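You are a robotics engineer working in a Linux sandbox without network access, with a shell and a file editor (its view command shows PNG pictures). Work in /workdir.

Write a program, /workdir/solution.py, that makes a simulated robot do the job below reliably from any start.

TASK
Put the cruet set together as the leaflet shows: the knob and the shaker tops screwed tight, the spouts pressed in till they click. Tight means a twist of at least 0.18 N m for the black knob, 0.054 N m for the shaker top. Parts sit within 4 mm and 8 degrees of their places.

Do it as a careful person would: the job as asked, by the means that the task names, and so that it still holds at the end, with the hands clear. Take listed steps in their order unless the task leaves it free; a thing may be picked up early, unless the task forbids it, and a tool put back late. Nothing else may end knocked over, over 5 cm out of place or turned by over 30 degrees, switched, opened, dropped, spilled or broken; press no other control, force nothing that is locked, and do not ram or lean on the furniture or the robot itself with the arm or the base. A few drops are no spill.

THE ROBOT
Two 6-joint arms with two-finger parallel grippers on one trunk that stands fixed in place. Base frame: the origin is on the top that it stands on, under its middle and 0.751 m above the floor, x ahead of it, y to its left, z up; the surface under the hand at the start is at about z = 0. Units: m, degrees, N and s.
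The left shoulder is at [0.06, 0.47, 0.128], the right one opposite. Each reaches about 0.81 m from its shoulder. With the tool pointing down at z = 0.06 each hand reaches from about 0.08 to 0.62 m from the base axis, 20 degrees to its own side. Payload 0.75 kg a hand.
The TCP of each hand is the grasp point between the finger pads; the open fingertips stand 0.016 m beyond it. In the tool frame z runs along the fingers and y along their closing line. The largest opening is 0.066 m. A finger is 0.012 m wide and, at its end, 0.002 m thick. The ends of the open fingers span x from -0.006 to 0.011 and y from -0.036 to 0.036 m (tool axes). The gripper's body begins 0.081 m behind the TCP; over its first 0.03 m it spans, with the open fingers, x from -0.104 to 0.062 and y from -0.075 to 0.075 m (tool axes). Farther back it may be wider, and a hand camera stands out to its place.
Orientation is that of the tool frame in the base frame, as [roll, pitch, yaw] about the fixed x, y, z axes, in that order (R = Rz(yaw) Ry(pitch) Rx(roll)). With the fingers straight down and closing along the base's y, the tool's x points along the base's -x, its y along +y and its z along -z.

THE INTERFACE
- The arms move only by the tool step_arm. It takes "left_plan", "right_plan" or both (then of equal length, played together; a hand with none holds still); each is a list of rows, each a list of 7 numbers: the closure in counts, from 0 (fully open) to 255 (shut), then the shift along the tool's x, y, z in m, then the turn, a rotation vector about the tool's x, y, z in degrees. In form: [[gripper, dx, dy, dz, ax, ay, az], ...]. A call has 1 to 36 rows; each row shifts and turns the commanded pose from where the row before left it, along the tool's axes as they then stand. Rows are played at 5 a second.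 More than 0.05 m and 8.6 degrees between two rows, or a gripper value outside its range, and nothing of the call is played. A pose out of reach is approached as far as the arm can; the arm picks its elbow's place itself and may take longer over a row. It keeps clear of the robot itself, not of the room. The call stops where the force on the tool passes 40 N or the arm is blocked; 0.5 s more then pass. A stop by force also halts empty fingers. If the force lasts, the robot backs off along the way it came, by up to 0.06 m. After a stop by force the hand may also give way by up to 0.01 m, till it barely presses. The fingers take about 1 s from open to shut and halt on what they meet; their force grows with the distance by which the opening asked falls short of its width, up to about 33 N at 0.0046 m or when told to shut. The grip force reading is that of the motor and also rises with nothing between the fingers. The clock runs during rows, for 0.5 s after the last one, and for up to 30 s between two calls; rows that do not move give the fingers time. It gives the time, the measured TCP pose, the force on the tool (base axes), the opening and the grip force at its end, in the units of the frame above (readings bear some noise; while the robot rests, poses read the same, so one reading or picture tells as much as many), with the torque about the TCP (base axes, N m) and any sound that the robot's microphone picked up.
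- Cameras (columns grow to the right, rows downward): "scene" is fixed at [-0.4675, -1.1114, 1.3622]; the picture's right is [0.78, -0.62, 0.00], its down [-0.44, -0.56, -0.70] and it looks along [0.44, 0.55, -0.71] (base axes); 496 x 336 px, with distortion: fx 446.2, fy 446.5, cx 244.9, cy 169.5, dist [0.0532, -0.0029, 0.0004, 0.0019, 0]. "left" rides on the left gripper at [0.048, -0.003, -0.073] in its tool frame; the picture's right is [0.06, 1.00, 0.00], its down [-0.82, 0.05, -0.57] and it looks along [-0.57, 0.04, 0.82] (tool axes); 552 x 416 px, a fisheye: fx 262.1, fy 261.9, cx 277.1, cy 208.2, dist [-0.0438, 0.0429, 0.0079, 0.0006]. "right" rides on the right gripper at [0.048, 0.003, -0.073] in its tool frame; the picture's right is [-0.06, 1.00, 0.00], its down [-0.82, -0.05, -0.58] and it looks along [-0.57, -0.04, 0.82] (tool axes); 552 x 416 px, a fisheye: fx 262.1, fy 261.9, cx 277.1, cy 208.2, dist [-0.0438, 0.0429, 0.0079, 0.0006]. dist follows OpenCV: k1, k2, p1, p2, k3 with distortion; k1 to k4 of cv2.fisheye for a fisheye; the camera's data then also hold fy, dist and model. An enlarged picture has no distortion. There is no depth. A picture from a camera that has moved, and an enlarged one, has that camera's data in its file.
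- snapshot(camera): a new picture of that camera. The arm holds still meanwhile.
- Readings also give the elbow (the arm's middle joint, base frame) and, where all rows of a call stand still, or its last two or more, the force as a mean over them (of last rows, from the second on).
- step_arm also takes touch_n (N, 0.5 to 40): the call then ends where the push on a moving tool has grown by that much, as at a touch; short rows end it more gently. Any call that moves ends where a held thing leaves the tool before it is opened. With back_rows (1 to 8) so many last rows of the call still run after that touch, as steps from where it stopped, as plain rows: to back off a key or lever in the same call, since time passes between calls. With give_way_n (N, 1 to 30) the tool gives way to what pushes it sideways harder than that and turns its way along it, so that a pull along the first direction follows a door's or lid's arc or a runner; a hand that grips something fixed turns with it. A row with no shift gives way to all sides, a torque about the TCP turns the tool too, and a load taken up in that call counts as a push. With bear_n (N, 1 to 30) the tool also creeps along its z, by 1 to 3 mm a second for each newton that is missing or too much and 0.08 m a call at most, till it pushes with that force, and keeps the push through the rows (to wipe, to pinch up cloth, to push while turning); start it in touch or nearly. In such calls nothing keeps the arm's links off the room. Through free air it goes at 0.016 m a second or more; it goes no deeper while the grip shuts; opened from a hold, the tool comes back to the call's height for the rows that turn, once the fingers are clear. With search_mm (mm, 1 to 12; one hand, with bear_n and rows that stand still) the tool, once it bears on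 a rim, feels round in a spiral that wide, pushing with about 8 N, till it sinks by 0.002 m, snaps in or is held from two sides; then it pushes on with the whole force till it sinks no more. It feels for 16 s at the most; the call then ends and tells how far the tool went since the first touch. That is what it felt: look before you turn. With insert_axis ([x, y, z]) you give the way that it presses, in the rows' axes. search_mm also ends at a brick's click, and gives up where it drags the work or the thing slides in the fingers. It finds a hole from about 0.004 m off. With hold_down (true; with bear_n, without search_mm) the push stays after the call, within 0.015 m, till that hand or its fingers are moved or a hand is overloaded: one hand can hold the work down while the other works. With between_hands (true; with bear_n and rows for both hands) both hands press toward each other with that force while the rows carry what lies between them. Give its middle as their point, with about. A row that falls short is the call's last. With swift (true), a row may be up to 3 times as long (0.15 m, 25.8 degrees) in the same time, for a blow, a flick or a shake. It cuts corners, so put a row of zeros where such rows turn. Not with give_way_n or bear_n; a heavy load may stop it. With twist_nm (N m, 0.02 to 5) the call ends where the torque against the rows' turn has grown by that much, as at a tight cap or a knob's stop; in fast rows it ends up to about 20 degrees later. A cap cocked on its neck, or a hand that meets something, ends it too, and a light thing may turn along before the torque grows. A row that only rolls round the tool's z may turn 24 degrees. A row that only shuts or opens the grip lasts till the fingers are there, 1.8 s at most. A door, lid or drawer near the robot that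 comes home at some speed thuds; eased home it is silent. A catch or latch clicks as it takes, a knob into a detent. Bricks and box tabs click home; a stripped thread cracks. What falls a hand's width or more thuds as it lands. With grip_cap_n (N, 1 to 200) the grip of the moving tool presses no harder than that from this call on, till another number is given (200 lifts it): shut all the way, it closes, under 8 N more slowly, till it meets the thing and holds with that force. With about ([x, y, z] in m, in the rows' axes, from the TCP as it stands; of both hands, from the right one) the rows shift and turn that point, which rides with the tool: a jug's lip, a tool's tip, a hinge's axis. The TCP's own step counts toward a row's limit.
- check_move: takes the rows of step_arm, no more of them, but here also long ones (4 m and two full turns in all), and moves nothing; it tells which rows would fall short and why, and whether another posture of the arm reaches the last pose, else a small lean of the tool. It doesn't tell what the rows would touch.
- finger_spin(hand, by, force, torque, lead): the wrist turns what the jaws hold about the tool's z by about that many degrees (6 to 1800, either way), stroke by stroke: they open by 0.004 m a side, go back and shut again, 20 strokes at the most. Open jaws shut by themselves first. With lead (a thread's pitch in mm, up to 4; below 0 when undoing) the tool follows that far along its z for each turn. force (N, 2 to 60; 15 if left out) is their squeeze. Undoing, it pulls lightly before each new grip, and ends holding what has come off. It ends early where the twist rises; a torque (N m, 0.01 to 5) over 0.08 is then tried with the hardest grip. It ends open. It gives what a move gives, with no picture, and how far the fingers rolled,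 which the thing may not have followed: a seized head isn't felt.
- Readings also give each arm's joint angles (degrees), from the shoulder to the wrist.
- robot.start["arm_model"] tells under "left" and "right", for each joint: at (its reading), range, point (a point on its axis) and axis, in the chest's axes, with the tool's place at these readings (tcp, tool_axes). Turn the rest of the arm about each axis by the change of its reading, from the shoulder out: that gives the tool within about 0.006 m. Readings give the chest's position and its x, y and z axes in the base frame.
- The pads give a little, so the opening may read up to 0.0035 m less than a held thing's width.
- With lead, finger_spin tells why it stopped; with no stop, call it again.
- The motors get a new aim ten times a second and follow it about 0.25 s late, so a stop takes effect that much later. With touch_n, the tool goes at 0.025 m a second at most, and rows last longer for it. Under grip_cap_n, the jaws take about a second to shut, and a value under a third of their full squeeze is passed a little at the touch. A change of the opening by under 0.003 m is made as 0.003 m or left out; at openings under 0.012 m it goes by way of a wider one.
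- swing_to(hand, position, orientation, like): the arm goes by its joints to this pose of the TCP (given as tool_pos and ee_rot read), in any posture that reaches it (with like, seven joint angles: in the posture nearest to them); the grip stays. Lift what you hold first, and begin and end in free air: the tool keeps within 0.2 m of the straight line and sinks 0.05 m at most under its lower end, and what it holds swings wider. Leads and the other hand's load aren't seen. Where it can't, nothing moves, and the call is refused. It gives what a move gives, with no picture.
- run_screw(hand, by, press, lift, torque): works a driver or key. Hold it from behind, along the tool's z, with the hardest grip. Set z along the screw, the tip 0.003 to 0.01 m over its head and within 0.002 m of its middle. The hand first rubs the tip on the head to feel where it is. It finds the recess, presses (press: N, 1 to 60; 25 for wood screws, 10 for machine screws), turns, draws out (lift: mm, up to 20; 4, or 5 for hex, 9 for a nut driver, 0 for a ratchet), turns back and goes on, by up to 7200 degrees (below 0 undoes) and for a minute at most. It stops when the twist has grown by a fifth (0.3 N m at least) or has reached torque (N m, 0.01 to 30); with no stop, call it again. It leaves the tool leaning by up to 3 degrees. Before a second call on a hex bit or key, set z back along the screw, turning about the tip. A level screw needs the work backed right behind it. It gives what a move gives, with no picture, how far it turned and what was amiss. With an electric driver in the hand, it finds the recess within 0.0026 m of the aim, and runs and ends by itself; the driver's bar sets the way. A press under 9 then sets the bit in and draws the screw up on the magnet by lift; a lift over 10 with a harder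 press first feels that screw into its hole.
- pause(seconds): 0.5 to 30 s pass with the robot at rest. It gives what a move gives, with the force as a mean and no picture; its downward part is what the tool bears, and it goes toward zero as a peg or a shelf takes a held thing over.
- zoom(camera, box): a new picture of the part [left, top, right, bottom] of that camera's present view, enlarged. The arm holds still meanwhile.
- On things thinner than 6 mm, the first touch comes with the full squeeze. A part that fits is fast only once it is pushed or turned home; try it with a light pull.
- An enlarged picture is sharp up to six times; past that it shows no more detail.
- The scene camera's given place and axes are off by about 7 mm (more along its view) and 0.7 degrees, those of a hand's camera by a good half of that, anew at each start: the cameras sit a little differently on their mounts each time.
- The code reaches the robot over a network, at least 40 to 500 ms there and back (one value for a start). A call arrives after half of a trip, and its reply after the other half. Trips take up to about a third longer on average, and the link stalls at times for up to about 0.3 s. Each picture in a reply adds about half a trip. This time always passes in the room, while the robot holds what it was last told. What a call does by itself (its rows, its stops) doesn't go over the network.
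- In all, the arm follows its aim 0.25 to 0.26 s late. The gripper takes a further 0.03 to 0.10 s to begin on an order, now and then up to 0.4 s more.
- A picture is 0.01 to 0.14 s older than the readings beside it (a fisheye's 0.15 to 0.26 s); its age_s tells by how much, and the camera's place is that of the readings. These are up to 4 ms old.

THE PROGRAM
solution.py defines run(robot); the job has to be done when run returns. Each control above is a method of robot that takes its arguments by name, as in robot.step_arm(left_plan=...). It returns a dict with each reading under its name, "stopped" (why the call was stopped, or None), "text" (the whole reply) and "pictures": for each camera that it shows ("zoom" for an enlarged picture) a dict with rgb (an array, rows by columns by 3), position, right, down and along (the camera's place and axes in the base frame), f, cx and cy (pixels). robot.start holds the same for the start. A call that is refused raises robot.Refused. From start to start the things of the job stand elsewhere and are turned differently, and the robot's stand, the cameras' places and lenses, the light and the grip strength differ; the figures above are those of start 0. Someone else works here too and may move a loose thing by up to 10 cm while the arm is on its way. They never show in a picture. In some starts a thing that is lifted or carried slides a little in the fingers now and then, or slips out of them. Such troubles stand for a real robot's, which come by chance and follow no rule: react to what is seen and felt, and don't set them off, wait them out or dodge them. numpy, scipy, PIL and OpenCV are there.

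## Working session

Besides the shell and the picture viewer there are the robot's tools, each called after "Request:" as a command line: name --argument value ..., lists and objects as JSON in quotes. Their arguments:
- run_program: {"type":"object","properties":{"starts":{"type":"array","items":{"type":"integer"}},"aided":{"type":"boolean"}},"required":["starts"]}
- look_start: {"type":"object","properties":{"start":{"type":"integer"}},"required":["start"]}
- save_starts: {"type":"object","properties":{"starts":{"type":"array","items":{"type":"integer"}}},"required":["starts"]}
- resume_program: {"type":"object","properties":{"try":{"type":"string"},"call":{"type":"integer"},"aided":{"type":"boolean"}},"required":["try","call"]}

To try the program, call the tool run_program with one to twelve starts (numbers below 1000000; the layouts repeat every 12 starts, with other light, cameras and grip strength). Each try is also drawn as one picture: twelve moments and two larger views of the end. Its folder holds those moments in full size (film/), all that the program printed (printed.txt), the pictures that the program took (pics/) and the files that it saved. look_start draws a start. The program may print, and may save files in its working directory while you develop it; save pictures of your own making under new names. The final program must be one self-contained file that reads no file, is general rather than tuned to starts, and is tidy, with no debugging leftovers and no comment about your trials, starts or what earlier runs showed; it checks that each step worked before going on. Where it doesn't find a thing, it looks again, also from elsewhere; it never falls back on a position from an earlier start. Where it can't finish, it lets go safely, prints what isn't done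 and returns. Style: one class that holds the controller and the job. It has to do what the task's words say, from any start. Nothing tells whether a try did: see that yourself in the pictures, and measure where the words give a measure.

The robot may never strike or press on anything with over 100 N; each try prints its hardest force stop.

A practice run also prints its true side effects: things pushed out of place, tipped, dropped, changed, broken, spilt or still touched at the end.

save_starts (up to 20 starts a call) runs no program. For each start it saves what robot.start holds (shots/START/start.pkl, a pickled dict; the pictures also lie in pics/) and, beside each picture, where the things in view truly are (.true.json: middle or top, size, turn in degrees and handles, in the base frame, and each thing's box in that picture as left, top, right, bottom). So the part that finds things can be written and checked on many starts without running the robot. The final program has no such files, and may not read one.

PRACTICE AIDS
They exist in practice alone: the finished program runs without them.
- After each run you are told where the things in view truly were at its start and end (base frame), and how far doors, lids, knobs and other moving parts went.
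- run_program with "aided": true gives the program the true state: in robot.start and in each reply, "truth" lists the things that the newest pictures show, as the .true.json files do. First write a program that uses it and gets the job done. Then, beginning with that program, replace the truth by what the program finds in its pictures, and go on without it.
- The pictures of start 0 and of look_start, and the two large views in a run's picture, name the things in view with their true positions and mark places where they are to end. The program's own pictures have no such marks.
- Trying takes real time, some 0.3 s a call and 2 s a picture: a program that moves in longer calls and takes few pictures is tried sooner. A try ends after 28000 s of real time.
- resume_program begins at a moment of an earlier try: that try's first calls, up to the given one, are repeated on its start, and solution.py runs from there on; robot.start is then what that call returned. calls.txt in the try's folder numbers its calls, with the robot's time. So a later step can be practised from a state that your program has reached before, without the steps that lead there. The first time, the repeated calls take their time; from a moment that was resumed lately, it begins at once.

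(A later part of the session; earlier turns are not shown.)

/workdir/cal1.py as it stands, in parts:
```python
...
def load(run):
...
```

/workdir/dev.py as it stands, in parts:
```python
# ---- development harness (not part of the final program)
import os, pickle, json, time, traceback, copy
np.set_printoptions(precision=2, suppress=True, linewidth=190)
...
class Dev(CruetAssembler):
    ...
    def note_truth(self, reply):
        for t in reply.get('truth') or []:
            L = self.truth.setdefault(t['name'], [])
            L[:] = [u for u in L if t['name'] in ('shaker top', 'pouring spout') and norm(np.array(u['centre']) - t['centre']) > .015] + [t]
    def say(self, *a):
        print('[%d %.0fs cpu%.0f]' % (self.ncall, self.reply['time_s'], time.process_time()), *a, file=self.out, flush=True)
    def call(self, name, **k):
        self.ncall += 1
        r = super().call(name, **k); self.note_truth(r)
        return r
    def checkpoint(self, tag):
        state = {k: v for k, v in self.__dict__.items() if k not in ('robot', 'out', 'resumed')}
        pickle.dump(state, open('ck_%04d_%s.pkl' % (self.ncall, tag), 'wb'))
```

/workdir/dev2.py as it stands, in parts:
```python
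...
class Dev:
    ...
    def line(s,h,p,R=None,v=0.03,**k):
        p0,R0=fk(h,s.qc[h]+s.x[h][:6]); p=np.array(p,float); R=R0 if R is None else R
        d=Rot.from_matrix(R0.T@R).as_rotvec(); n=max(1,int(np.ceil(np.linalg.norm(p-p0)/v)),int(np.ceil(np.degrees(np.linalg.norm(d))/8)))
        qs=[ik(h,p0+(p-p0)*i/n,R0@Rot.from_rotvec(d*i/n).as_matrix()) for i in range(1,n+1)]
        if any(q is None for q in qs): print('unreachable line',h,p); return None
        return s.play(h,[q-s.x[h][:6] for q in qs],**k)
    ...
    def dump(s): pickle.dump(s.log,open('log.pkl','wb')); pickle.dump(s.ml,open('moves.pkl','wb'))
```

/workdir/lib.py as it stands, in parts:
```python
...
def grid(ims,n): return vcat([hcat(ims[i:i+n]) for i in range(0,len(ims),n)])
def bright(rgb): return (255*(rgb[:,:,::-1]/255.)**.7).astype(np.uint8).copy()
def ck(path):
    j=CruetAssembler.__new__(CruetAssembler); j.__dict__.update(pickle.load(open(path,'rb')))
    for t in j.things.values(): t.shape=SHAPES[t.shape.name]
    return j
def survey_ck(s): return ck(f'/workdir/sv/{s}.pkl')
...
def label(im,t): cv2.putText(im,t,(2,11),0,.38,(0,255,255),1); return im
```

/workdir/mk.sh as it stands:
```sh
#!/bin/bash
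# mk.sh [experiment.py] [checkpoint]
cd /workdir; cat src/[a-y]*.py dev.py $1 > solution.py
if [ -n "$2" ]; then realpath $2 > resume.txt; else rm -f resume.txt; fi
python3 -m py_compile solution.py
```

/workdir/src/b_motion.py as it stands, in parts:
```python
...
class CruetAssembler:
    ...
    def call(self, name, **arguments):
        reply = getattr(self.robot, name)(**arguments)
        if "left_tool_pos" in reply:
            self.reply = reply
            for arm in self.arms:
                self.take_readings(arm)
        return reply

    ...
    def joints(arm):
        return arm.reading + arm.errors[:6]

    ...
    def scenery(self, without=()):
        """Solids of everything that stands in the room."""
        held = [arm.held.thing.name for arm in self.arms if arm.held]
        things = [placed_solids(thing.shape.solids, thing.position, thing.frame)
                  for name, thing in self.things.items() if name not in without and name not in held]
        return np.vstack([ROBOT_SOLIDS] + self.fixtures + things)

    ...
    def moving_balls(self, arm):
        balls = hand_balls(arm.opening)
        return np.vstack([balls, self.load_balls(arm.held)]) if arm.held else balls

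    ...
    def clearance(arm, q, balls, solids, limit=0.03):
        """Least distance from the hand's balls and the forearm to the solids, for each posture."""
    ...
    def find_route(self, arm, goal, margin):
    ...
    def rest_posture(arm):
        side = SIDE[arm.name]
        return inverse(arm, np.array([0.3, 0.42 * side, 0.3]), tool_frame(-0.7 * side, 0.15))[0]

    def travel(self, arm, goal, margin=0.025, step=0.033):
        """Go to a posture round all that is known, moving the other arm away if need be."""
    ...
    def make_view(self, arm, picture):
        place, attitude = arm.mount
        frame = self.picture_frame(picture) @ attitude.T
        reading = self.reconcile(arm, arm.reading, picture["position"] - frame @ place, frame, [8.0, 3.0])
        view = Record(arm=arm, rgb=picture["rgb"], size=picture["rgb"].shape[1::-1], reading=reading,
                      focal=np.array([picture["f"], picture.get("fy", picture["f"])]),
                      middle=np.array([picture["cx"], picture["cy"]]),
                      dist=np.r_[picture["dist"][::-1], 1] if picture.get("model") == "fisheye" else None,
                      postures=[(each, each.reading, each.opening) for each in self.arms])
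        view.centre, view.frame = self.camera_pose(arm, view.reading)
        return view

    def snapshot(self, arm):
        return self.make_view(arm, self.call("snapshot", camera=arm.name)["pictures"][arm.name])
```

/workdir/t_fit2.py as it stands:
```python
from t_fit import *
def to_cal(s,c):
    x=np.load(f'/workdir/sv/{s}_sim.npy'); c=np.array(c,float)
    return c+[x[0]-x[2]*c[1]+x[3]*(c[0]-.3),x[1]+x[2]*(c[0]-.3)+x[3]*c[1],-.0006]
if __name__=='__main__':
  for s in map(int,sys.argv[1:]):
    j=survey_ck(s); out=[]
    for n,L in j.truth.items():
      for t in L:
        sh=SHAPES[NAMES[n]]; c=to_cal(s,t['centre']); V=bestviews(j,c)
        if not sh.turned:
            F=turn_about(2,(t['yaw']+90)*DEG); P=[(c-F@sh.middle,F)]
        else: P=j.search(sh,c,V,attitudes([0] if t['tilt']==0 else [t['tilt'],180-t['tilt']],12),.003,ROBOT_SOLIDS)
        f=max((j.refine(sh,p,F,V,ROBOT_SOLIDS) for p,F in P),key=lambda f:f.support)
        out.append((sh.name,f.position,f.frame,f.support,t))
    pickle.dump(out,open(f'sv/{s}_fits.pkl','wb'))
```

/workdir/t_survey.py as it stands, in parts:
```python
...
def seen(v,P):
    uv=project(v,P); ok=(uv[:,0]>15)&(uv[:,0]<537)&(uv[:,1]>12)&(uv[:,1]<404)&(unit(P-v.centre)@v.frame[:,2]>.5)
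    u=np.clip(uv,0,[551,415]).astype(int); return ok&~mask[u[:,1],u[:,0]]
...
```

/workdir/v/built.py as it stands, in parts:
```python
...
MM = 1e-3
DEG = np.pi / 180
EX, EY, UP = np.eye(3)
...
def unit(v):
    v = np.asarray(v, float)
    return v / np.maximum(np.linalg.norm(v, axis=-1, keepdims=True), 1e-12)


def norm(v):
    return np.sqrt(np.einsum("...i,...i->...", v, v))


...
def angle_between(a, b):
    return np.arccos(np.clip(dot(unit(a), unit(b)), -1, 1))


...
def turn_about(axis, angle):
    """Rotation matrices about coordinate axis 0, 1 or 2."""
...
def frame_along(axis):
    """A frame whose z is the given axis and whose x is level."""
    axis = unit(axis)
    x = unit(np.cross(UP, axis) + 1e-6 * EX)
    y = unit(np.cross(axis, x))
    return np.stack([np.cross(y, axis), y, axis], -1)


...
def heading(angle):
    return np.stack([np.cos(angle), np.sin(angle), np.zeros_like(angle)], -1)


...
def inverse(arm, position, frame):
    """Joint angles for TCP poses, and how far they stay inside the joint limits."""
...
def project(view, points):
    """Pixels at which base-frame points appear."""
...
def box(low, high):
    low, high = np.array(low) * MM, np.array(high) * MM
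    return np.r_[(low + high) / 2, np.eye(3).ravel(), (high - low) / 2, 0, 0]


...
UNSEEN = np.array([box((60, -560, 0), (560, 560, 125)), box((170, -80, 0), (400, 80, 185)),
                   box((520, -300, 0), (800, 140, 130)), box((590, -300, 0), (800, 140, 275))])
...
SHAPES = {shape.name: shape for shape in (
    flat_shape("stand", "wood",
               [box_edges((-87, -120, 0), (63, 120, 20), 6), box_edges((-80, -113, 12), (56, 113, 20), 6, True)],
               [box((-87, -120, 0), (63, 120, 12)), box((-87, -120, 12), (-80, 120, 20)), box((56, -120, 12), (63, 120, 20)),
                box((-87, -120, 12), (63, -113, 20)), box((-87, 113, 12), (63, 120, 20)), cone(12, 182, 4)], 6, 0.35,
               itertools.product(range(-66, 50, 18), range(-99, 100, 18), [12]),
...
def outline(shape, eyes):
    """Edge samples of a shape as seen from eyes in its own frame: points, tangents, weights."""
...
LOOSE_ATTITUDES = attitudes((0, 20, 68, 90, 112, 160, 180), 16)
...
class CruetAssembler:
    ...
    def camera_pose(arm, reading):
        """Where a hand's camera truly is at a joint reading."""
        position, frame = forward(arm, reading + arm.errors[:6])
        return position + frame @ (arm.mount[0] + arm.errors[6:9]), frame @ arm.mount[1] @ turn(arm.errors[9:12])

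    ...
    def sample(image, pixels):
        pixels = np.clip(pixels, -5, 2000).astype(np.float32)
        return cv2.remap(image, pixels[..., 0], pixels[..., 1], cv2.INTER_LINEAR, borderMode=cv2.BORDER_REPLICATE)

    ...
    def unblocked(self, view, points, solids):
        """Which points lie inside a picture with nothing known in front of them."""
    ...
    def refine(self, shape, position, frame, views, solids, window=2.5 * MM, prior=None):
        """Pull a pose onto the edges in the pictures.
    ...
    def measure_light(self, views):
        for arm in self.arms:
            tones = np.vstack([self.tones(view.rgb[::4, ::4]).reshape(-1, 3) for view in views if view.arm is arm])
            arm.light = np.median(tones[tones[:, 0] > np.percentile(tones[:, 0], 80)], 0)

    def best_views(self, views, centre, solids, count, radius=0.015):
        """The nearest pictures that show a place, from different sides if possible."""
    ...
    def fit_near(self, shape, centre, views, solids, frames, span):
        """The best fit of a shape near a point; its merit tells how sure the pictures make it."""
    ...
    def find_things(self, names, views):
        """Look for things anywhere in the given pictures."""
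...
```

```bash
cd /workdir && grep -n -A14 "def zoom" dev2.py devlib.py | head -60; python3 - <<'EOF'
import pickle,numpy as np
L=pickle.load(open('/workdir/runs/009_start0/log.pkl','rb'))
print(len(L),type(L[1]))
for l in L[:6]:
    try: print(l[0],l[1],{k:(v if k!='rgb' else v.shape) for k,v in l[2].items()})
    except Exception as e: print(e, type(l))
EOF
grep -n zoom runs/009_start0/calls.txt | head -5
```

```text
dev2.py:63:    def zoom(s,h,X,rad,tag=''):
dev2.py-64-        C,R=s.campose(h,s.qm(h)); f=s.robot.start['pictures'][h]; v=R.T@(np.array(X)-C); uv=proj(f,v); r=max(46,rad/np.linalg.norm(v)*262)
dev2.py-65-        box=[max(0,uv[0]-r),max(0,uv[1]-r),min(552,uv[0]+r),min(416,uv[1]+r)]
dev2.py-66-        if box[2]-box[0]<20 or box[3]-box[1]<20: print('not in view',tag); return
dev2.py-67-        return s.keep(h,s.call('zoom',camera=h,box=[float(b) for b in box])['pictures']['zoom'],tag)
dev2.py-68-    def view(s,h,X,yaw,elev,dist,off=22):
dev2.py-69-        # put X 'off' degrees toward the picture's top, looking with the given heading and depression
dev2.py-70-        R=tool(yaw,90-elev-35+off); d=rv([0,0,yaw])@rv([0,elev,0])@[1,0,0]
dev2.py-71-        C=np.array(X)-dist*d
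dev2.py-72-        return C-R@(s.mount[h][0]+s.x[h][6:9]),R
dev2.py-73-    def dump(s): pickle.dump(s.log,open('log.pkl','wb')); pickle.dump(s.ml,open('moves.pkl','wb'))
--
devlib.py:46:    def zoom(s,cam,box,tag=''):
devlib.py-47-        r=s.call('zoom',camera=cam,box=[float(b) for b in box]); s.log.append((tag,cam,r['pictures']['zoom'],{k:v for k,v in s.r.items() if k!='pictures'})); return r['pictures']['zoom']
devlib.py-48-    def dump(s): pickle.dump(s.log,open('log.pkl','wb'))
51 <class 'tuple'>
tuple index out of range <class 'tuple'>
grip right {'position': array([ 0.36  , -0.301 ,  0.2898]), 'right': array([-0.9987,  0.0418,  0.0269]), 'down': array([0.0373, 0.2708, 0.9619]), 'along': array([ 0.033 ,  0.9617, -0.2721]), 'f': 262.1, 'cx': 277.1, 'cy': 208.2, 'fy': 261.9, 'dist': array([-0.0438,  0.0429,  0.0079,  0.0006]), 'model': 'fisheye', 'age_s': 0.198, 'rgb': (416, 552, 3), 'C': array([ 0.3533184 , -0.30628557,  0.29689149]), 'R': array([[-0.99791274,  0.05614582,  0.03190328],
       [ 0.04549104,  0.26055333,  0.96438713],
       [ 0.0458338 ,  0.96382551, -0.26256362]]), 'q': array([ 0.39514772, -0.1082925 ,  1.72557919,  0.6497715 ,  1.28268565,
       -1.29628038]), 'tools': {'left': (array([0.29710101, 0.14551985, 0.22144842]), array([[-9.99876359e-01, -2.64865792e-04, -1.57225121e-02],
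       [-5.38548925e-04,  9.99848369e-01,  1.74054061e-02],
       [ 1.57155180e-02,  1.74117214e-02, -9.99724889e-01]])), 'right': (array([ 0.35949294, -0.22051276,  0.26637989]), array([[-4.77289777e-03, -9.99972907e-01, -5.60406385e-03],
       [-7.72370568e-01,  1.26903786e-04,  6.35172173e-01],
       [-6.35154253e-01,  7.36002582e-03, -7.72350248e-01]]))}}
gripper0 right {'position': array([ 0.36  , -0.301 ,  0.2898]), 'right': array([-0.9987,  0.0418,  0.0269]), 'down': array([0.0373, 0.2708, 0.9619]), 'along': array([ 0.033 ,  0.9617, -0.2721]), 'f': 875.2, 'cx': 96.7, 'cy': 19.4, 'age_s': 0.179, 'rgb': (552, 552, 3), 'C': array([ 0.3533184 , -0.30628557,  0.29689149]), 'R': array([[-0.99791274,  0.05614582,  0.03190328],
       [ 0.04549104,  0.26055333,  0.96438713],
       [ 0.0458338 ,  0.96382551, -0.26256362]]), 'q': array([ 0.39514772, -0.1082925 ,  1.72557919,  0.6497715 ,  1.28268565,
       -1.29628038]), 'tools': {'left': (array([0.29710101, 0.14551985, 0.22144842]), array([[-9.99876359e-01, -2.64865792e-04, -1.57225121e-02],
       [-5.38548925e-04,  9.99848369e-01,  1.74054061e-02],
       [ 1.57155180e-02,  1.74117214e-02, -9.99724889e-01]])), 'right': (array([ 0.35949294, -0.22051276,  0.26637989]), array([[-4.77289777e-03, -9.99972907e-01, -5.60406385e-03],
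       [-7.72370568e-01,  1.26903786e-04,  6.35172173e-01],
       [-6.35154253e-01,  7.36002582e-03, -7.72350248e-01]]))}}
fing0 right {'position': array([ 0.36  , -0.301 ,  0.2898]), 'right': array([-0.9987,  0.0418,  0.0269]), 'down': array([0.0373, 0.2708, 0.9619]), 'along': array([ 0.033 ,  0.9617, -0.2721]), 'f': 1452.0, 'cx': 20.3, 'cy': 62.1, 'age_s': 0.17, 'rgb': (552, 552, 3), 'C': array([ 0.3533184 , -0.30628557,  0.29689149]), 'R': array([[-0.99791274,  0.05614582,  0.03190328],
       [ 0.04549104,  0.26055333,  0.96438713],
       [ 0.0458338 ,  0.96382551, -0.26256362]]), 'q': array([ 0.39514772, -0.1082925 ,  1.72557919,  0.6497715 ,  1.28268565,
       -1.29628038]), 'tools': {'left': (array([0.29710101, 0.14551985, 0.22144842]), array([[-9.99876359e-01, -2.64865792e-04, -1.57225121e-02],
       [-5.38548925e-04,  9.99848369e-01,  1.74054061e-02],
       [ 1.57155180e-02,  1.74117214e-02, -9.99724889e-01]])), 'right': (array([ 0.35949294, -0.22051276,  0.26637989]), array([[-4.77289777e-03, -9.99972907e-01, -5.60406385e-03],
       [-7.72370568e-01,  1.26903786e-04,  6.35172173e-01],
       [-6.35154253e-01,  7.36002582e-03, -7.72350248e-01]]))}}
grip right {'position': array([ 0.36  , -0.301 ,  0.2898]), 'right': array([-0.9987,  0.0418,  0.0269]), 'down': array([0.0374, 0.2708, 0.9619]), 'along': array([ 0.033 ,  0.9617, -0.2721]), 'f': 262.1, 'cx': 277.1, 'cy': 208.2, 'fy': 261.9, 'dist': array([-0.0438,  0.0429,  0.0079,  0.0006]), 'model': 'fisheye', 'age_s': 0.184, 'rgb': (416, 552, 3), 'C': array([ 0.35331819, -0.30628571,  0.2968911 ]), 'R': array([[-0.99790996,  0.05619499,  0.03190354],
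       [ 0.0455042 ,  0.26055242,  0.96438675],
       [ 0.04588116,  0.96382289, -0.26256496]]), 'q': array([ 0.39514102, -0.10827718,  1.72556507,  0.64978139,  1.28271583,
       -1.29624854]), 'tools': {'left': (array([0.29926492, 0.14235738, 0.22324151]), array([[-8.39219784e-04,  9.99944055e-01, -1.05442838e-02],
       [ 9.99867267e-01,  1.01062776e-03,  1.62612119e-02],
       [ 1.62709585e-02, -1.05292375e-02, -9.99812178e-01]])), 'right': (array([ 0.35949294, -0.22051276,  0.26637989]), array([[-4.77289777e-03, -9.99972907e-01, -5.60406385e-03],
       [-7.72370568e-01,  1.26903786e-04,  6.35172173e-01],
       [-6.35154253e-01,  7.36002582e-03, -7.72350248e-01]]))}}
gripper-90 right {'position': array([ 0.36  , -0.301 ,  0.2898]), 'right': array([-0.9987,  0.0418,  0.0269]), 'down': array([0.0374, 0.2708, 0.9619]), 'along': array([ 0.033 ,  0.9617, -0.2721]), 'f': 867.9, 'cx': 100.5, 'cy': 16.8, 'age_s': 0.185, 'rgb': (552, 552, 3), 'C': array([ 0.35331819, -0.30628571,  0.2968911 ]), 'R': array([[-0.99790996,  0.05619499,  0.03190354],
       [ 0.0455042 ,  0.26055242,  0.96438675],
       [ 0.04588116,  0.96382289, -0.26256496]]), 'q': array([ 0.39514102, -0.10827718,  1.72556507,  0.64978139,  1.28271583,
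       -1.29624854]), 'tools': {'left': (array([0.29926492, 0.14235738, 0.22324151]), array([[-8.39219784e-04,  9.99944055e-01, -1.05442838e-02],
       [ 9.99867267e-01,  1.01062776e-03,  1.62612119e-02],
       [ 1.62709585e-02, -1.05292375e-02, -9.99812178e-01]])), 'right': (array([ 0.35949294, -0.22051276,  0.26637989]), array([[-4.77289777e-03, -9.99972907e-01, -5.60406385e-03],
       [-7.72370568e-01,  1.26903786e-04,  6.35172173e-01],
       [-6.35154253e-01,  7.36002582e-03, -7.72350248e-01]]))}}
7:7 9.5 s zoom
8:8 9.7 s zoom
11:11 13.3 s zoom
12:12 13.5 s zoom
15:15 19.3 s zoom
```

```bash
cd /workdir && python3 - <<'EOF'
p='src/b_motion.py'; s=open(p).read()
s=s.replace('''                      postures=[(each, each.reading, each.opening) for each in self.arms])''','''                      postures=[(each, each.reading, each.opening) for each in self.arms])''')
s+='''    def preview(self, arm, q):
        """The camera's view from a posture, without a picture."""
        view = Record(**vars(arm.lens))
        view.postures = [(arm, q - arm.errors[:6], arm.opening), (arm.other, arm.other.reading, arm.other.opening)]
        view.centre, view.frame = self.camera_pose(arm, q - arm.errors[:6])
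        return view

    def zoom(self, arm, centre, radius):
        """An enlarged picture of a ball in the room, or the whole picture if that does not fit."""
        lens = self.preview(arm, self.joints(arm))
        rim = project(lens, centre + radius * heading(np.arange(8) * np.pi / 4) @ frame_along(centre - lens.centre).T)
        half = max(np.ptp(rim, axis=0).max() / 2, 46)
        if half > 150:
            return self.snapshot(arm)
        middle = np.clip((rim.min(0) + rim.max(0)) / 2, half, np.array(lens.size) - half)
        reply = self.call("zoom", camera=arm.name, box=np.r_[middle - half, middle + half].tolist())
        return self.make_view(arm, reply["pictures"]["zoom"])

    def go_and_see(self, arm, points, worth, solids, nearest=0.13):
        """Bring a camera to where it shows the points, from the direction of most worth."""
        count, target = 2500, points.mean(0)
        rise = np.arcsin(self.random.uniform(0.1, 1, (count, 1)))
        sights = heading(self.random.uniform(0, 2 * np.pi, count)) * np.cos(rise) + UP * np.sin(rise)
        distances = nearest + self.random.exponential(0.05, count)
        aims = frame_along(np.array([-0.25, 0, 1]) + self.random.normal(0, 0.14, (count, 3)))
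        frames = frame_along(-sights) @ turn_about(2, self.random.uniform(0, 2 * np.pi, count)) @ np.swapaxes(aims, 1, 2)
        q, slack = inverse(arm, target + sights * distances[:, None] - frames @ (arm.mount[0] + arm.errors[6:9]), frames)
        merit = worth(sights) - 5 * distances - 0.12 * norm(q - self.joints(arm))
        order = [k for k in np.argsort(-merit) if slack[k] > 2 * DEG][:240]
        balls, obstacles = self.moving_balls(arm), self.obstacles(arm)
        for first in range(0, len(order), 30):
            batch = q[order[first:first + 30]]
            for goal in batch[self.clearance(arm, batch, balls, obstacles) > 0.02]:
                if self.unblocked(self.preview(arm, goal), points, solids).mean() > 0.8 and self.find_route(arm, goal, 0.02):
                    self.travel(arm, goal, 0.02)
                    return True
        return False

'''
open(p,'w').write(s)
EOF
cat > mkres.py <<'EOF'
from t_fit2 import *
for s in map(int,sys.argv[1:]):
    j=survey_ck(s); j.measure_light(j.views); j.things={}
    for k,f in enumerate(pickle.load(open(f'sv/{s}_fits.pkl','rb'))):
        n=f[0] if f[0]!='spout' else ('spout 1' if 'spout 1' not in j.things else 'spout 2')
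        j.things[n]=Record(name=n,shape=SHAPES[f[0]],position=f[1],frame=f[2])
    j.fixtures=[UNSEEN[2:],[box((170,-400,0),(460,440,12)),box((190,-380,0),(245,-160,30)),box((490,-320,0),(700,160,130))]]
    j.fixtures=[np.array(f) for f in j.fixtures]
    j.log=[]; j.find_things(['top 1','top 2','top 3'],j.views); del j.log
    print({n:t.position for n,t in j.things.items() if 'top' in n})
    pickle.dump(j.__dict__,open(f'sv/{s}_res.pkl','wb'))
EOF
timeout 300 python3 mkres.py 9 7
cat > x2.py <<'EOF'
def run(robot):
    d = Dev(robot); d.shots = []
    jobs = [(0,'top 1'),(0,'top 2'),(0,'top 3'),(0,'lid'),(0,'liner'),(0,'knob'),(0,'collar'),(0,'stem'),(0,'rack'),(0,'stand'),(1,'salt'),(1,'sugar'),(1,'pepper'),(1,'oil'),(1,'vinegar'),(1,'pot'),(1,'spout 1'),(1,'spout 2'),(1,'dipper')]
    for h, n in jobs:
        arm = d.arms[h]; t = d.things[n]; c = t.position + t.frame @ t.shape.middle; seen = []
        if h == 1 and n == 'salt': d.travel(d.arms[0], d.rest_posture(d.arms[0]))
        for el in (15, 60) if n not in ('top 2','top 3','pepper','vinegar') else (25,):
            P = c + .5 * min(t.shape.reach, .03) * np.vstack([heading(np.arange(5) * .4 * np.pi), UP])
            def worth(s): return -(np.arcsin(s[:, 2]) / DEG - el) ** 2 / 500 - sum(np.exp(-(angle_between(s * [1, 1, 0], u * [1, 1, 0]) / .7) ** 2) for u in seen)
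            if d.go_and_see(arm, P, worth, d.scenery([n]), .12 if t.shape.turned else .2):
                v = d.zoom(arm, c, t.shape.reach * 1.2); seen.append(unit(v.centre - c)); d.shots.append((n, v))
                d.say(n, np.degrees(np.arcsin(seen[-1][2])), norm(v.centre - c))
                if not t.shape.turned:
                    for k in ((-80, -110, 18), (-80, 110, 18), (55, 110, 18), (55, -110, 18), (0, 0, 170 if n == 'stand' else 45)):
                        d.shots.append((n, d.zoom(arm, t.position + t.frame @ np.array(k) * MM, .02)))
            else: d.say(n, 'no view')
    d.checkpoint('shots')
EOF
./mk.sh x2.py sv/9_res.pkl
```

```text
{'top 1': array([0.15, 0.29, 0.01]), 'top 2': array([0.19, 0.37, 0.01]), 'top 3': array([0.31, 0.15, 0.01])}
{'top 1': array([0.21, 0.38, 0.01]), 'top 2': array([0.21, 0.33, 0.01]), 'top 3': array([0.19, 0.27, 0.01])}
```

Request:
resume_program --try "013_start9" --call 43

```text
start 9: the program crashed; ended at 85 s after 3 calls; force stops 0; side effects: none; picture: runs/014_start9/film.png
truly, at the start (base frame, m): cruet stand middle [0.335, 0.006, 0.091], turned 167.0 degrees; holed rack middle [0.376, 0.29, 0.036], turned -90.0 degrees; wooden stem middle [0.274, 0.39, 0.058], turned -90.0 degrees; white collar middle [0.269, 0.325, 0.015], turned -90.0 degrees; oil bottle middle [0.396, -0.234, 0.064], turned -36.0 degrees; vinegar bottle middle [0.425, -0.309, 0.064], turned 22.0 degrees; salt caster middle [0.298, -0.438, 0.018], turned -1.0 degrees; pepper caster middle [0.399, -0.384, 0.044], turned 30.0 degrees; sugar caster middle [0.304, -0.303, 0.044], turned 95.0 degrees; mustard pot middle [0.464, -0.143, 0.027], turned 25.0 degrees; blue liner middle [0.233, 0.183, 0.037],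 turned 18.0 degrees; mustard lid middle [0.17, 0.205, 0.013], turned 52.0 degrees; mustard dipper middle [0.219, -0.34, 0.05], turned -90.0 degrees; black knob middle [0.269, 0.26, 0.027], turned -90.0 degrees; pouring spout middle [0.265, -0.212, 0.022], turned 29.0 degrees; pouring spout middle [0.171, -0.339, 0.013], turned -139.0 degrees
truly, at the end (base frame, m): cruet stand middle [0.335, 0.006, 0.091], turned 167.0 degrees; holed rack middle [0.376, 0.29, 0.036], turned -90.0 degrees; wooden stem middle [0.274, 0.39, 0.058], turned -90.0 degrees; white collar middle [0.269, 0.325, 0.015], turned -90.0 degrees; oil bottle middle [0.396, -0.234, 0.064], turned -36.0 degrees; vinegar bottle middle [0.425, -0.309, 0.064], turned 22.0 degrees; salt caster middle [0.298, -0.438, 0.018], turned -1.0 degrees; pepper caster middle [0.399, -0.384, 0.044], turned 30.0 degrees; sugar caster middle [0.304, -0.303, 0.044], turned 95.0 degrees; mustard pot middle [0.464, -0.143, 0.027], turned 25.0 degrees; blue liner middle [0.233, 0.183, 0.037], turned 18.0 degrees; mustard lid middle [0.17, 0.205, 0.013], turned 52.0 degrees; mustard dipper middle [0.219, -0.34, 0.05], turned -90.0 degrees; black knob middle [0.269, 0.26, 0.027], turned -90.0 degrees; pouring spout middle [0.265, -0.212, 0.022], turned 29.0 degrees; pouring spout middle [0.171, -0.339, 0.013], turned -139.0 degrees
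Traceback (most recent call last):
  File "solution.py", line 1338, in run
    if d.go_and_see(arm, P, worth, d.scenery([n]), .12 if t.shape.turned else .2):
       ~~~~~~~~~~~~^^^^^^^^^^^^^^^^^^^^^^^^^^^^^^^^^^^^^^^^^^^^^^^^^^^^^^^^^^^^^^
  File "solution.py", line 843, in go_and_see
    self.travel(arm, goal, 0.02)
    ~~~~~~~~~~~^^^^^^^^^^^^^^^^^
  File "solution.py", line 785, in travel
    self.follow(arm, self.joint_path(arm, corners, step))
    ~~~~~~~~~~~^^^^^^^^^^^^^^^^^^^^^^^^^^^^^^^^^^^^^^^^^^
  File "solution.py", line 645, in follow
    raise Setback("the %s arm was stopped: %s" % (arm.name, self.reply["stopped"]))
<run_path>.Setback: the left arm was stopped: None
```

```bash
cd /workdir && ls runs/014_start9; cat runs/014_start9/out.txt; cat runs/014_start9/calls.txt | cut -c1-300 | tail -8; tail -3 runs/013_start9/calls.txt | cut -c1-300; ls runs/013_start9/*.pkl; wc -l solution.py
```

```text
calls.txt
film
film.png
out.txt
pics
printed.txt
solution.py
[43 77s cpu0] top 1 no view
[45 81s cpu0] top 1 59.44063587731351 0.13526910377151402
39 70.7 s step_arm
40 70.8 s snapshot
41 75.0 s step_arm
42 75.0 s snapshot
43 77.3 s step_arm
44 80.6 s step_arm
45 80.7 s zoom
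46 84.8 s step_arm
41 75.0 s step_arm
42 75.0 s snapshot
43 77.3 s step_arm
runs/013_start9/ck_0043_survey.pkl
1345 solution.py
```

```bash
cd /workdir && python3 - <<'EOF'
p='dev.py'; s=open(p).read()
s=s.replace('''self.note_truth(r)
        return r''','''self.note_truth(r)
        if r.get('stopped') or 'out of reach' in r['text']:
            self.say('STOP', name, r.get('stopped'), '|', ' '.join(l for l in r['text'].split('\\n') if not re.match(r'(left|right)_|time_s|chest|truth', l))[:500], *[np.degrees(a.reading) for a in self.arms])
        return r''').replace('import os,','import re, os,')
open(p,'w').write(s)
p='x2.py'; s=open(p).read()
s=s.replace('''            if d.go_and_see(arm, P, worth, d.scenery([n]), .12 if t.shape.turned else .2):
''','''            try: ok = d.go_and_see(arm, P, worth, d.scenery([n]), .12 if t.shape.turned else .2)
            except Setback as e: ok = False; d.say(e, np.degrees(d.lastpath[::3]))
            if ok:
''').replace("def run(robot):","""_f = Dev.follow
def follow(s, arm, path, free=True):
    s.lastpath = path; _f(s, arm, path, free)
Dev.follow = follow
def run(robot):""")
open(p,'w').write(s)
p='src/b_motion.py'; s=open(p).read()
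s=s.replace("if slack[k] > 2 * DEG][:240]","if slack[k] > 2 * DEG]").replace("for first in range(0, len(order), 30):\n            batch = q[order[first:first + 30]]","for first in range(0, len(order), 60):\n            batch = q[order[first:first + 60]]")
open(p,'w').write(s)
EOF
./mk.sh x2.py sv/9_res.pkl
```

```text
(no output)
```

Request:
resume_program --try "013_start9" --call 43

```text
start 9: the program ran to its end; ended at 261 s after 91 calls; force stops 0; side effects: none; picture: runs/015_start9/film.png
truly, at the start (base frame, m): cruet stand middle [0.335, 0.006, 0.091], turned 167.0 degrees; holed rack middle [0.376, 0.29, 0.036], turned -90.0 degrees; wooden stem middle [0.274, 0.39, 0.058], turned -90.0 degrees; white collar middle [0.269, 0.325, 0.015], turned -90.0 degrees; oil bottle middle [0.396, -0.234, 0.064], turned -36.0 degrees; vinegar bottle middle [0.425, -0.309, 0.064], turned 22.0 degrees; salt caster middle [0.298, -0.438, 0.018], turned -1.0 degrees; pepper caster middle [0.399, -0.384, 0.044], turned 30.0 degrees; sugar caster middle [0.304, -0.303, 0.044], turned 95.0 degrees; mustard pot middle [0.464, -0.143, 0.027], turned 25.0 degrees; blue liner middle [0.233, 0.183, 0.037], turned 18.0 degrees; mustard lid middle [0.17, 0.205, 0.013], turned 52.0 degrees; mustard dipper middle [0.219, -0.34, 0.05], turned -90.0 degrees; black knob middle [0.269, 0.26, 0.027], turned -90.0 degrees; pouring spout middle [0.265, -0.212, 0.022], turned 29.0 degrees; pouring spout middle [0.171, -0.339, 0.013], turned -139.0 degrees
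truly, at the end (base frame, m): cruet stand middle [0.335, 0.006, 0.091], turned 167.0 degrees; holed rack middle [0.376, 0.29, 0.036], turned -90.0 degrees; wooden stem middle [0.274, 0.39, 0.058], turned -90.0 degrees; white collar middle [0.269, 0.325, 0.015], turned -90.0 degrees; oil bottle middle [0.396, -0.234, 0.064], turned -36.0 degrees; vinegar bottle middle [0.425, -0.309, 0.064], turned 22.0 degrees; salt caster middle [0.298, -0.438, 0.018], turned -1.0 degrees; pepper caster middle [0.399, -0.384, 0.044], turned 30.0 degrees; sugar caster middle [0.304, -0.303, 0.044], turned 95.0 degrees; mustard pot middle [0.464, -0.143, 0.027], turned 25.0 degrees; blue liner middle [0.233, 0.183, 0.037], turned 18.0 degrees; mustard lid middle [0.17, 0.205, 0.013], turned 52.0 degrees; mustard dipper middle [0.219, -0.34, 0.05], turned -90.0 degrees; black knob middle [0.269, 0.26, 0.027], turned -90.0 degrees; pouring spout middle [0.265, -0.212, 0.022], turned 29.0 degrees; pouring spout middle [0.171, -0.339, 0.013], turned -139.0 degrees
```

```bash
cd /workdir && cat runs/015_start9/out.txt | cut -c1-700
```

```text
[45 84s cpu0] top 1 27.702572564824592 0.12202244285800838
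[47 87s cpu0] top 1 58.678662624854525 0.13565362562897518
[49 93s cpu1] top 2 25.58717309975867 0.12012349977875547
[52 101s cpu2] top 3 27.80278224214092 0.16573868938662958
[54 104s cpu2] lid 24.24494871470339 0.17442047063423052
[56 109s cpu2] lid 56.63041813555924 0.1312717043224624
[58 114s cpu2] liner 20.56182157659114 0.1378941500790971
[60 119s cpu2] liner 64.21068986540402 0.12375218008793844
[62 123s cpu2] knob 13.682169574241364 0.21175701794835847
[64 130s cpu3] knob 63.13668033029981 0.13160193132412037
[66 138s cpu3] collar 19.643188027751446 0.14259464864716734
[68 141s cpu3] collar 58.60969734362451 0.14508071955206808
[70 144s cpu3] stem 21.33889398894296 0.13118847303401998
[72 148s cpu3] stem 59.282872798215166 0.13659806110968406
[74 153s cpu3] rack 17.442366605728115 0.22415554527837603
[81 160s cpu3] rack 64.08272299439957 0.20797213115054974
[88 164s cpu3] stand 19.499737909893657 0.20254606784983073
[95 170s cpu3] stand 59.524780239520695 0.20282291554291082
[103 182s cpu3] salt 20.548321283426212 0.13835983087477663
[105 185s cpu3] salt 59.751728708543844 0.12743747869678454
[107 189s cpu3] sugar 17.844044047932112 0.12264481413452004
[109 195s cpu3] sugar 55.99256115153661 0.1301859895545048
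[111 200s cpu3] pepper 24.991330592425502 0.12523856529898547
[113 208s cpu3] oil 16.42613249056704 0.14735090696734274
[115 213s cpu3] oil 51.792542626693134 0.12465622857865666
[117 218s cpu4] vinegar 26.112134667524934 0.13956073023843685
[120 227s cpu4] pot 20.165073007378787 0.12305310617864675
[122 233s cpu4] pot 56.113158142377124 0.14389259293386555
[124 239s cpu4] spout 1 21.84287405568586 0.12166016430518944
[126 244s cpu4] spout 1 58.464625939471574 0.127280450601529
[128 248s cpu4] spout 2 16.931671633138425 0.13919646353535903
[130 252s cpu4] spout 2 57.085913988045945 0.15727157650340712
[132 257s cpu4] dipper 13.908361159788662 0.12274015035028288
[134 261s cpu4] dipper 60.52448145711241 0.13088645498201676
```

```bash
cd /workdir && cat > t_shots.py <<'EOF'
from lib import *
j=ck(glob.glob('runs/015_start9/ck_*shots.pkl')[0])
def side(j,v,f,size=440,rad=None,mid=None):
    sh=f.shape; c=f.position+f.frame@(sh.middle if mid is None else mid); z=f.frame[:,2]; s=unit(v.centre-c); x=unit(np.cross(z,s)); u=np.cross(s,x); rad=rad or sh.reach*1.1
    m=np.linspace(-rad,rad,size); P=c+m[None,:,None]*x-m[:,None,None]*u
    im=bright(j.sample(v.rgb,project(v,P)))
    p,t,w=(a[0] for a in outline(sh,((v.centre-f.position)@f.frame)[None])); p=f.position+p[w>0]@f.frame.T
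    l=(p-v.centre)@np.stack([x,-u,-s],1); uv=l[:,:2]/l[:,2:]*norm(c-v.centre)/rad*(size-1)/2+(size-1)/2
    for q in uv: cv2.circle(im,tuple(np.round(q*16).astype(int).tolist()),18,(255,0,255),-1,cv2.LINE_AA,4)
    k=size/2/rad*.01; cv2.line(im,(5,size-5),(5+int(k),size-5),(0,255,255),2)
    return im
def fit(n):
    t=j.things[n]; V=[v for m,v in j.shots if m==n]; c=t.position+t.frame@t.shape.middle; S=j.scenery([n])
    A=V+j.best_views(j.views,c,S,2)
    if t.shape.turned:
        f=j.fit_near(t.shape,c,A,S,np.array([t.frame]) if n in('sugar','pepper','dipper') else LOOSE_ATTITUDES,.006)
    else: f=t
    f=j.refine(t.shape,f.position,f.frame,A,S,1.5*MM)
    return f,V
if __name__=='__main__':
    ims=[]
    for n in sys.argv[1:]:
        f,V=fit(n); print(n,f.position/MM,'tilt %.1f sup %.2f'%(angle_between(f.frame[:,2],UP)/DEG,f.support))
        ims+=[label(side(j,v,f),n) for v in V]
    cv2.imwrite('v/m.png',grid(ims,4))
EOF
timeout 300 python3 t_shots.py 'top 1' 'top 2' 'top 3' lid knob collar liner
```

```text
top 1 [145.53 283.76   5.47] tilt 29.7 sup 0.62
top 2 [190.06 371.33  14.53] tilt 31.8 sup 0.59
top 3 [305.3  143.74   5.38] tilt 31.7 sup 0.52
lid [177.81 205.9    6.96] tilt 47.5 sup 0.71
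knob [271.38 260.68   9.52] tilt 2.4 sup 0.59
collar [271.56 325.92   9.87] tilt 0.2 sup 0.78
liner [236.4  183.11  10.2 ] tilt 1.2 sup 0.63
```

View /workdir/v/m.png

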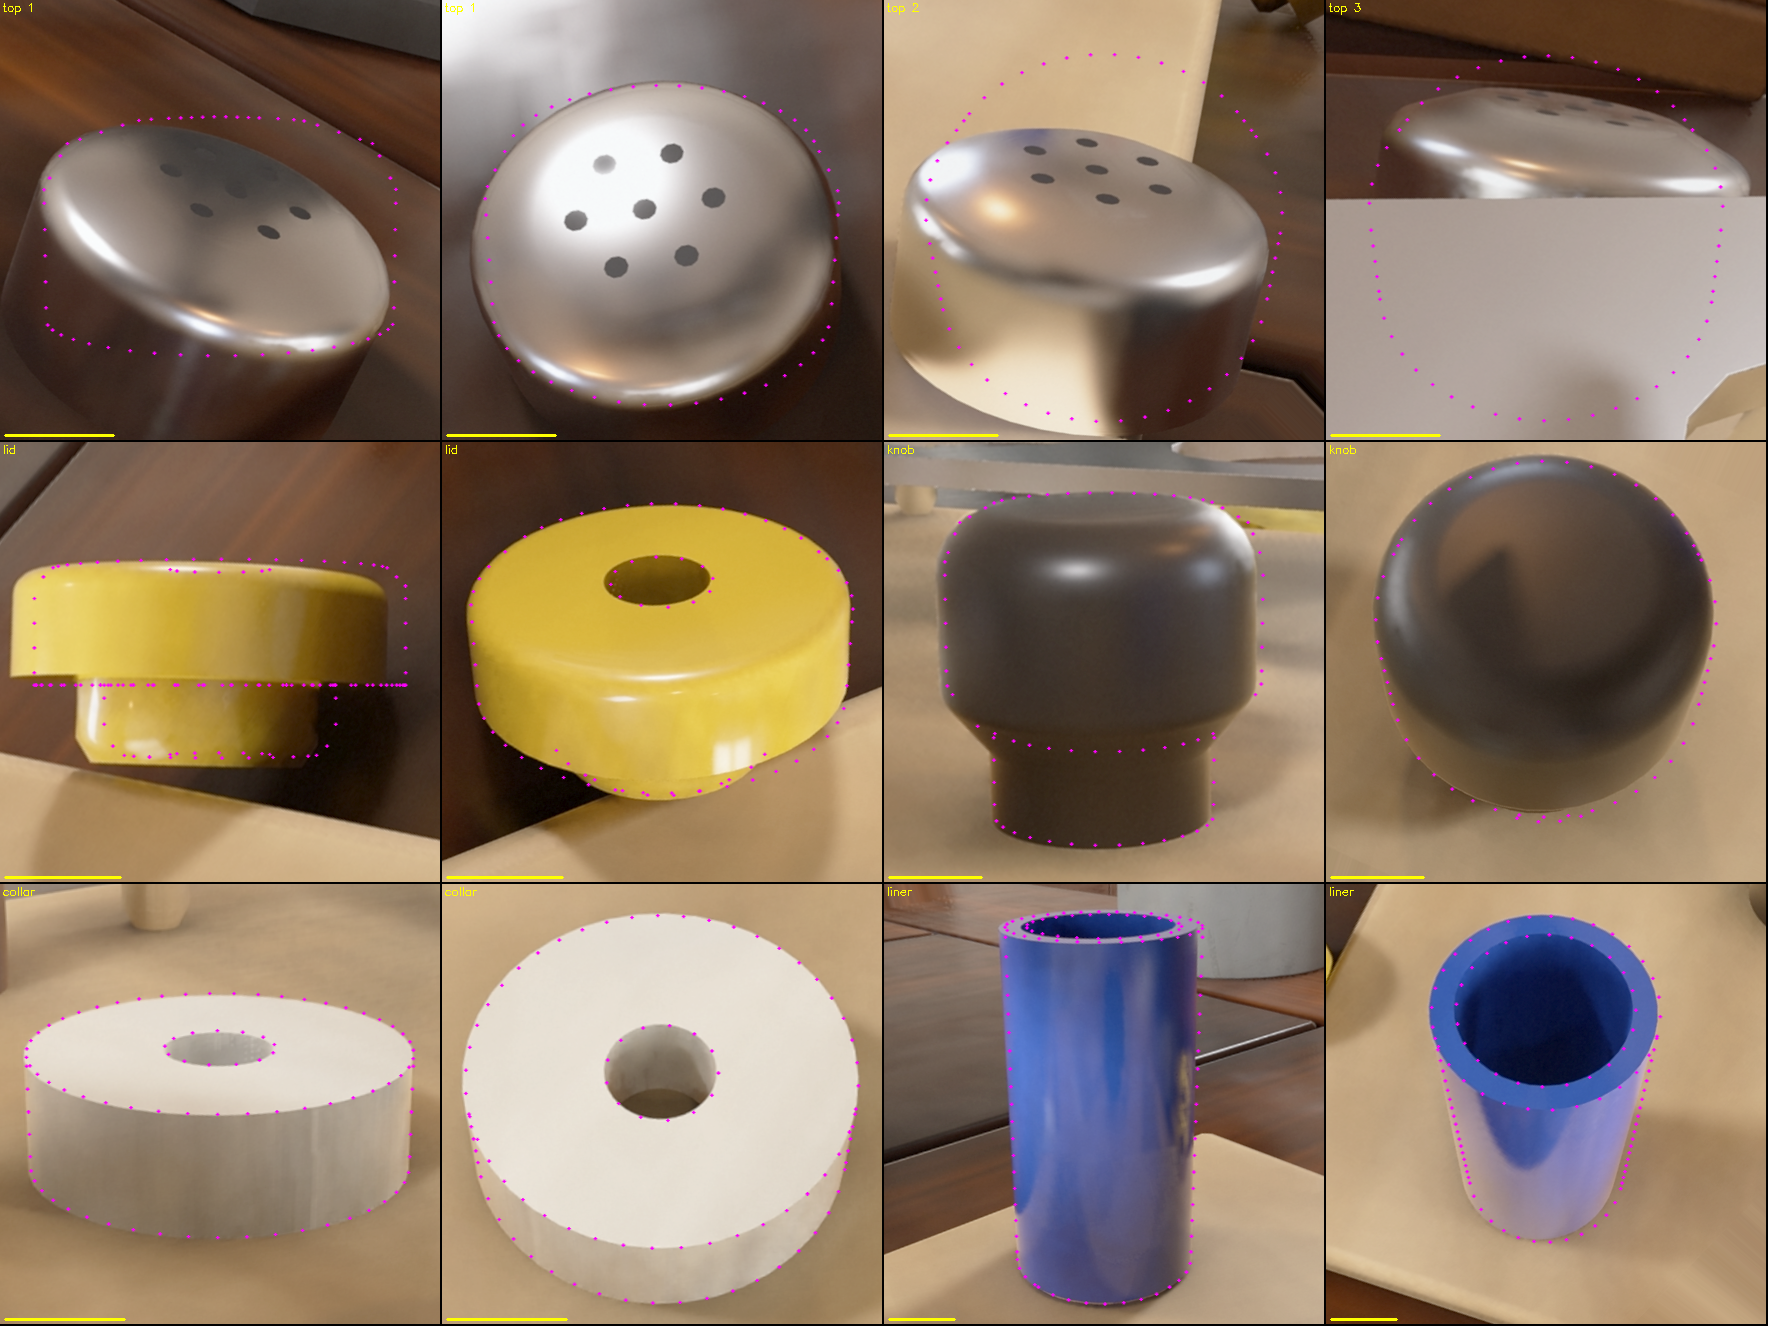

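```bash
cd /workdir && timeout 300 python3 t_shots.py salt sugar oil pot 'spout 1' 'spout 2' dipper pepper vinegar
```

```text
salt [ 298.41 -403.19   17.23] tilt 89.4 sup 0.46
sugar [ 304.39 -305.71    6.89] tilt 2.1 sup 0.60
oil [ 397.3  -235.21    9.18] tilt 0.3 sup 0.53
pot [ 458.7  -148.89    4.86] tilt 21.7 sup 0.51
spout 1 [ 253.77 -191.81   20.56] tilt 87.4 sup 0.55
spout 2 [ 149.56 -348.67   10.67] tilt 85.8 sup 0.67
dipper [ 222.59 -334.44   26.78] tilt 10.7 sup 0.47
pepper [ 400.03 -385.91    8.18] tilt 0.6 sup 0.58
vinegar [ 426.02 -310.97    8.31] tilt 0.5 sup 0.55
```

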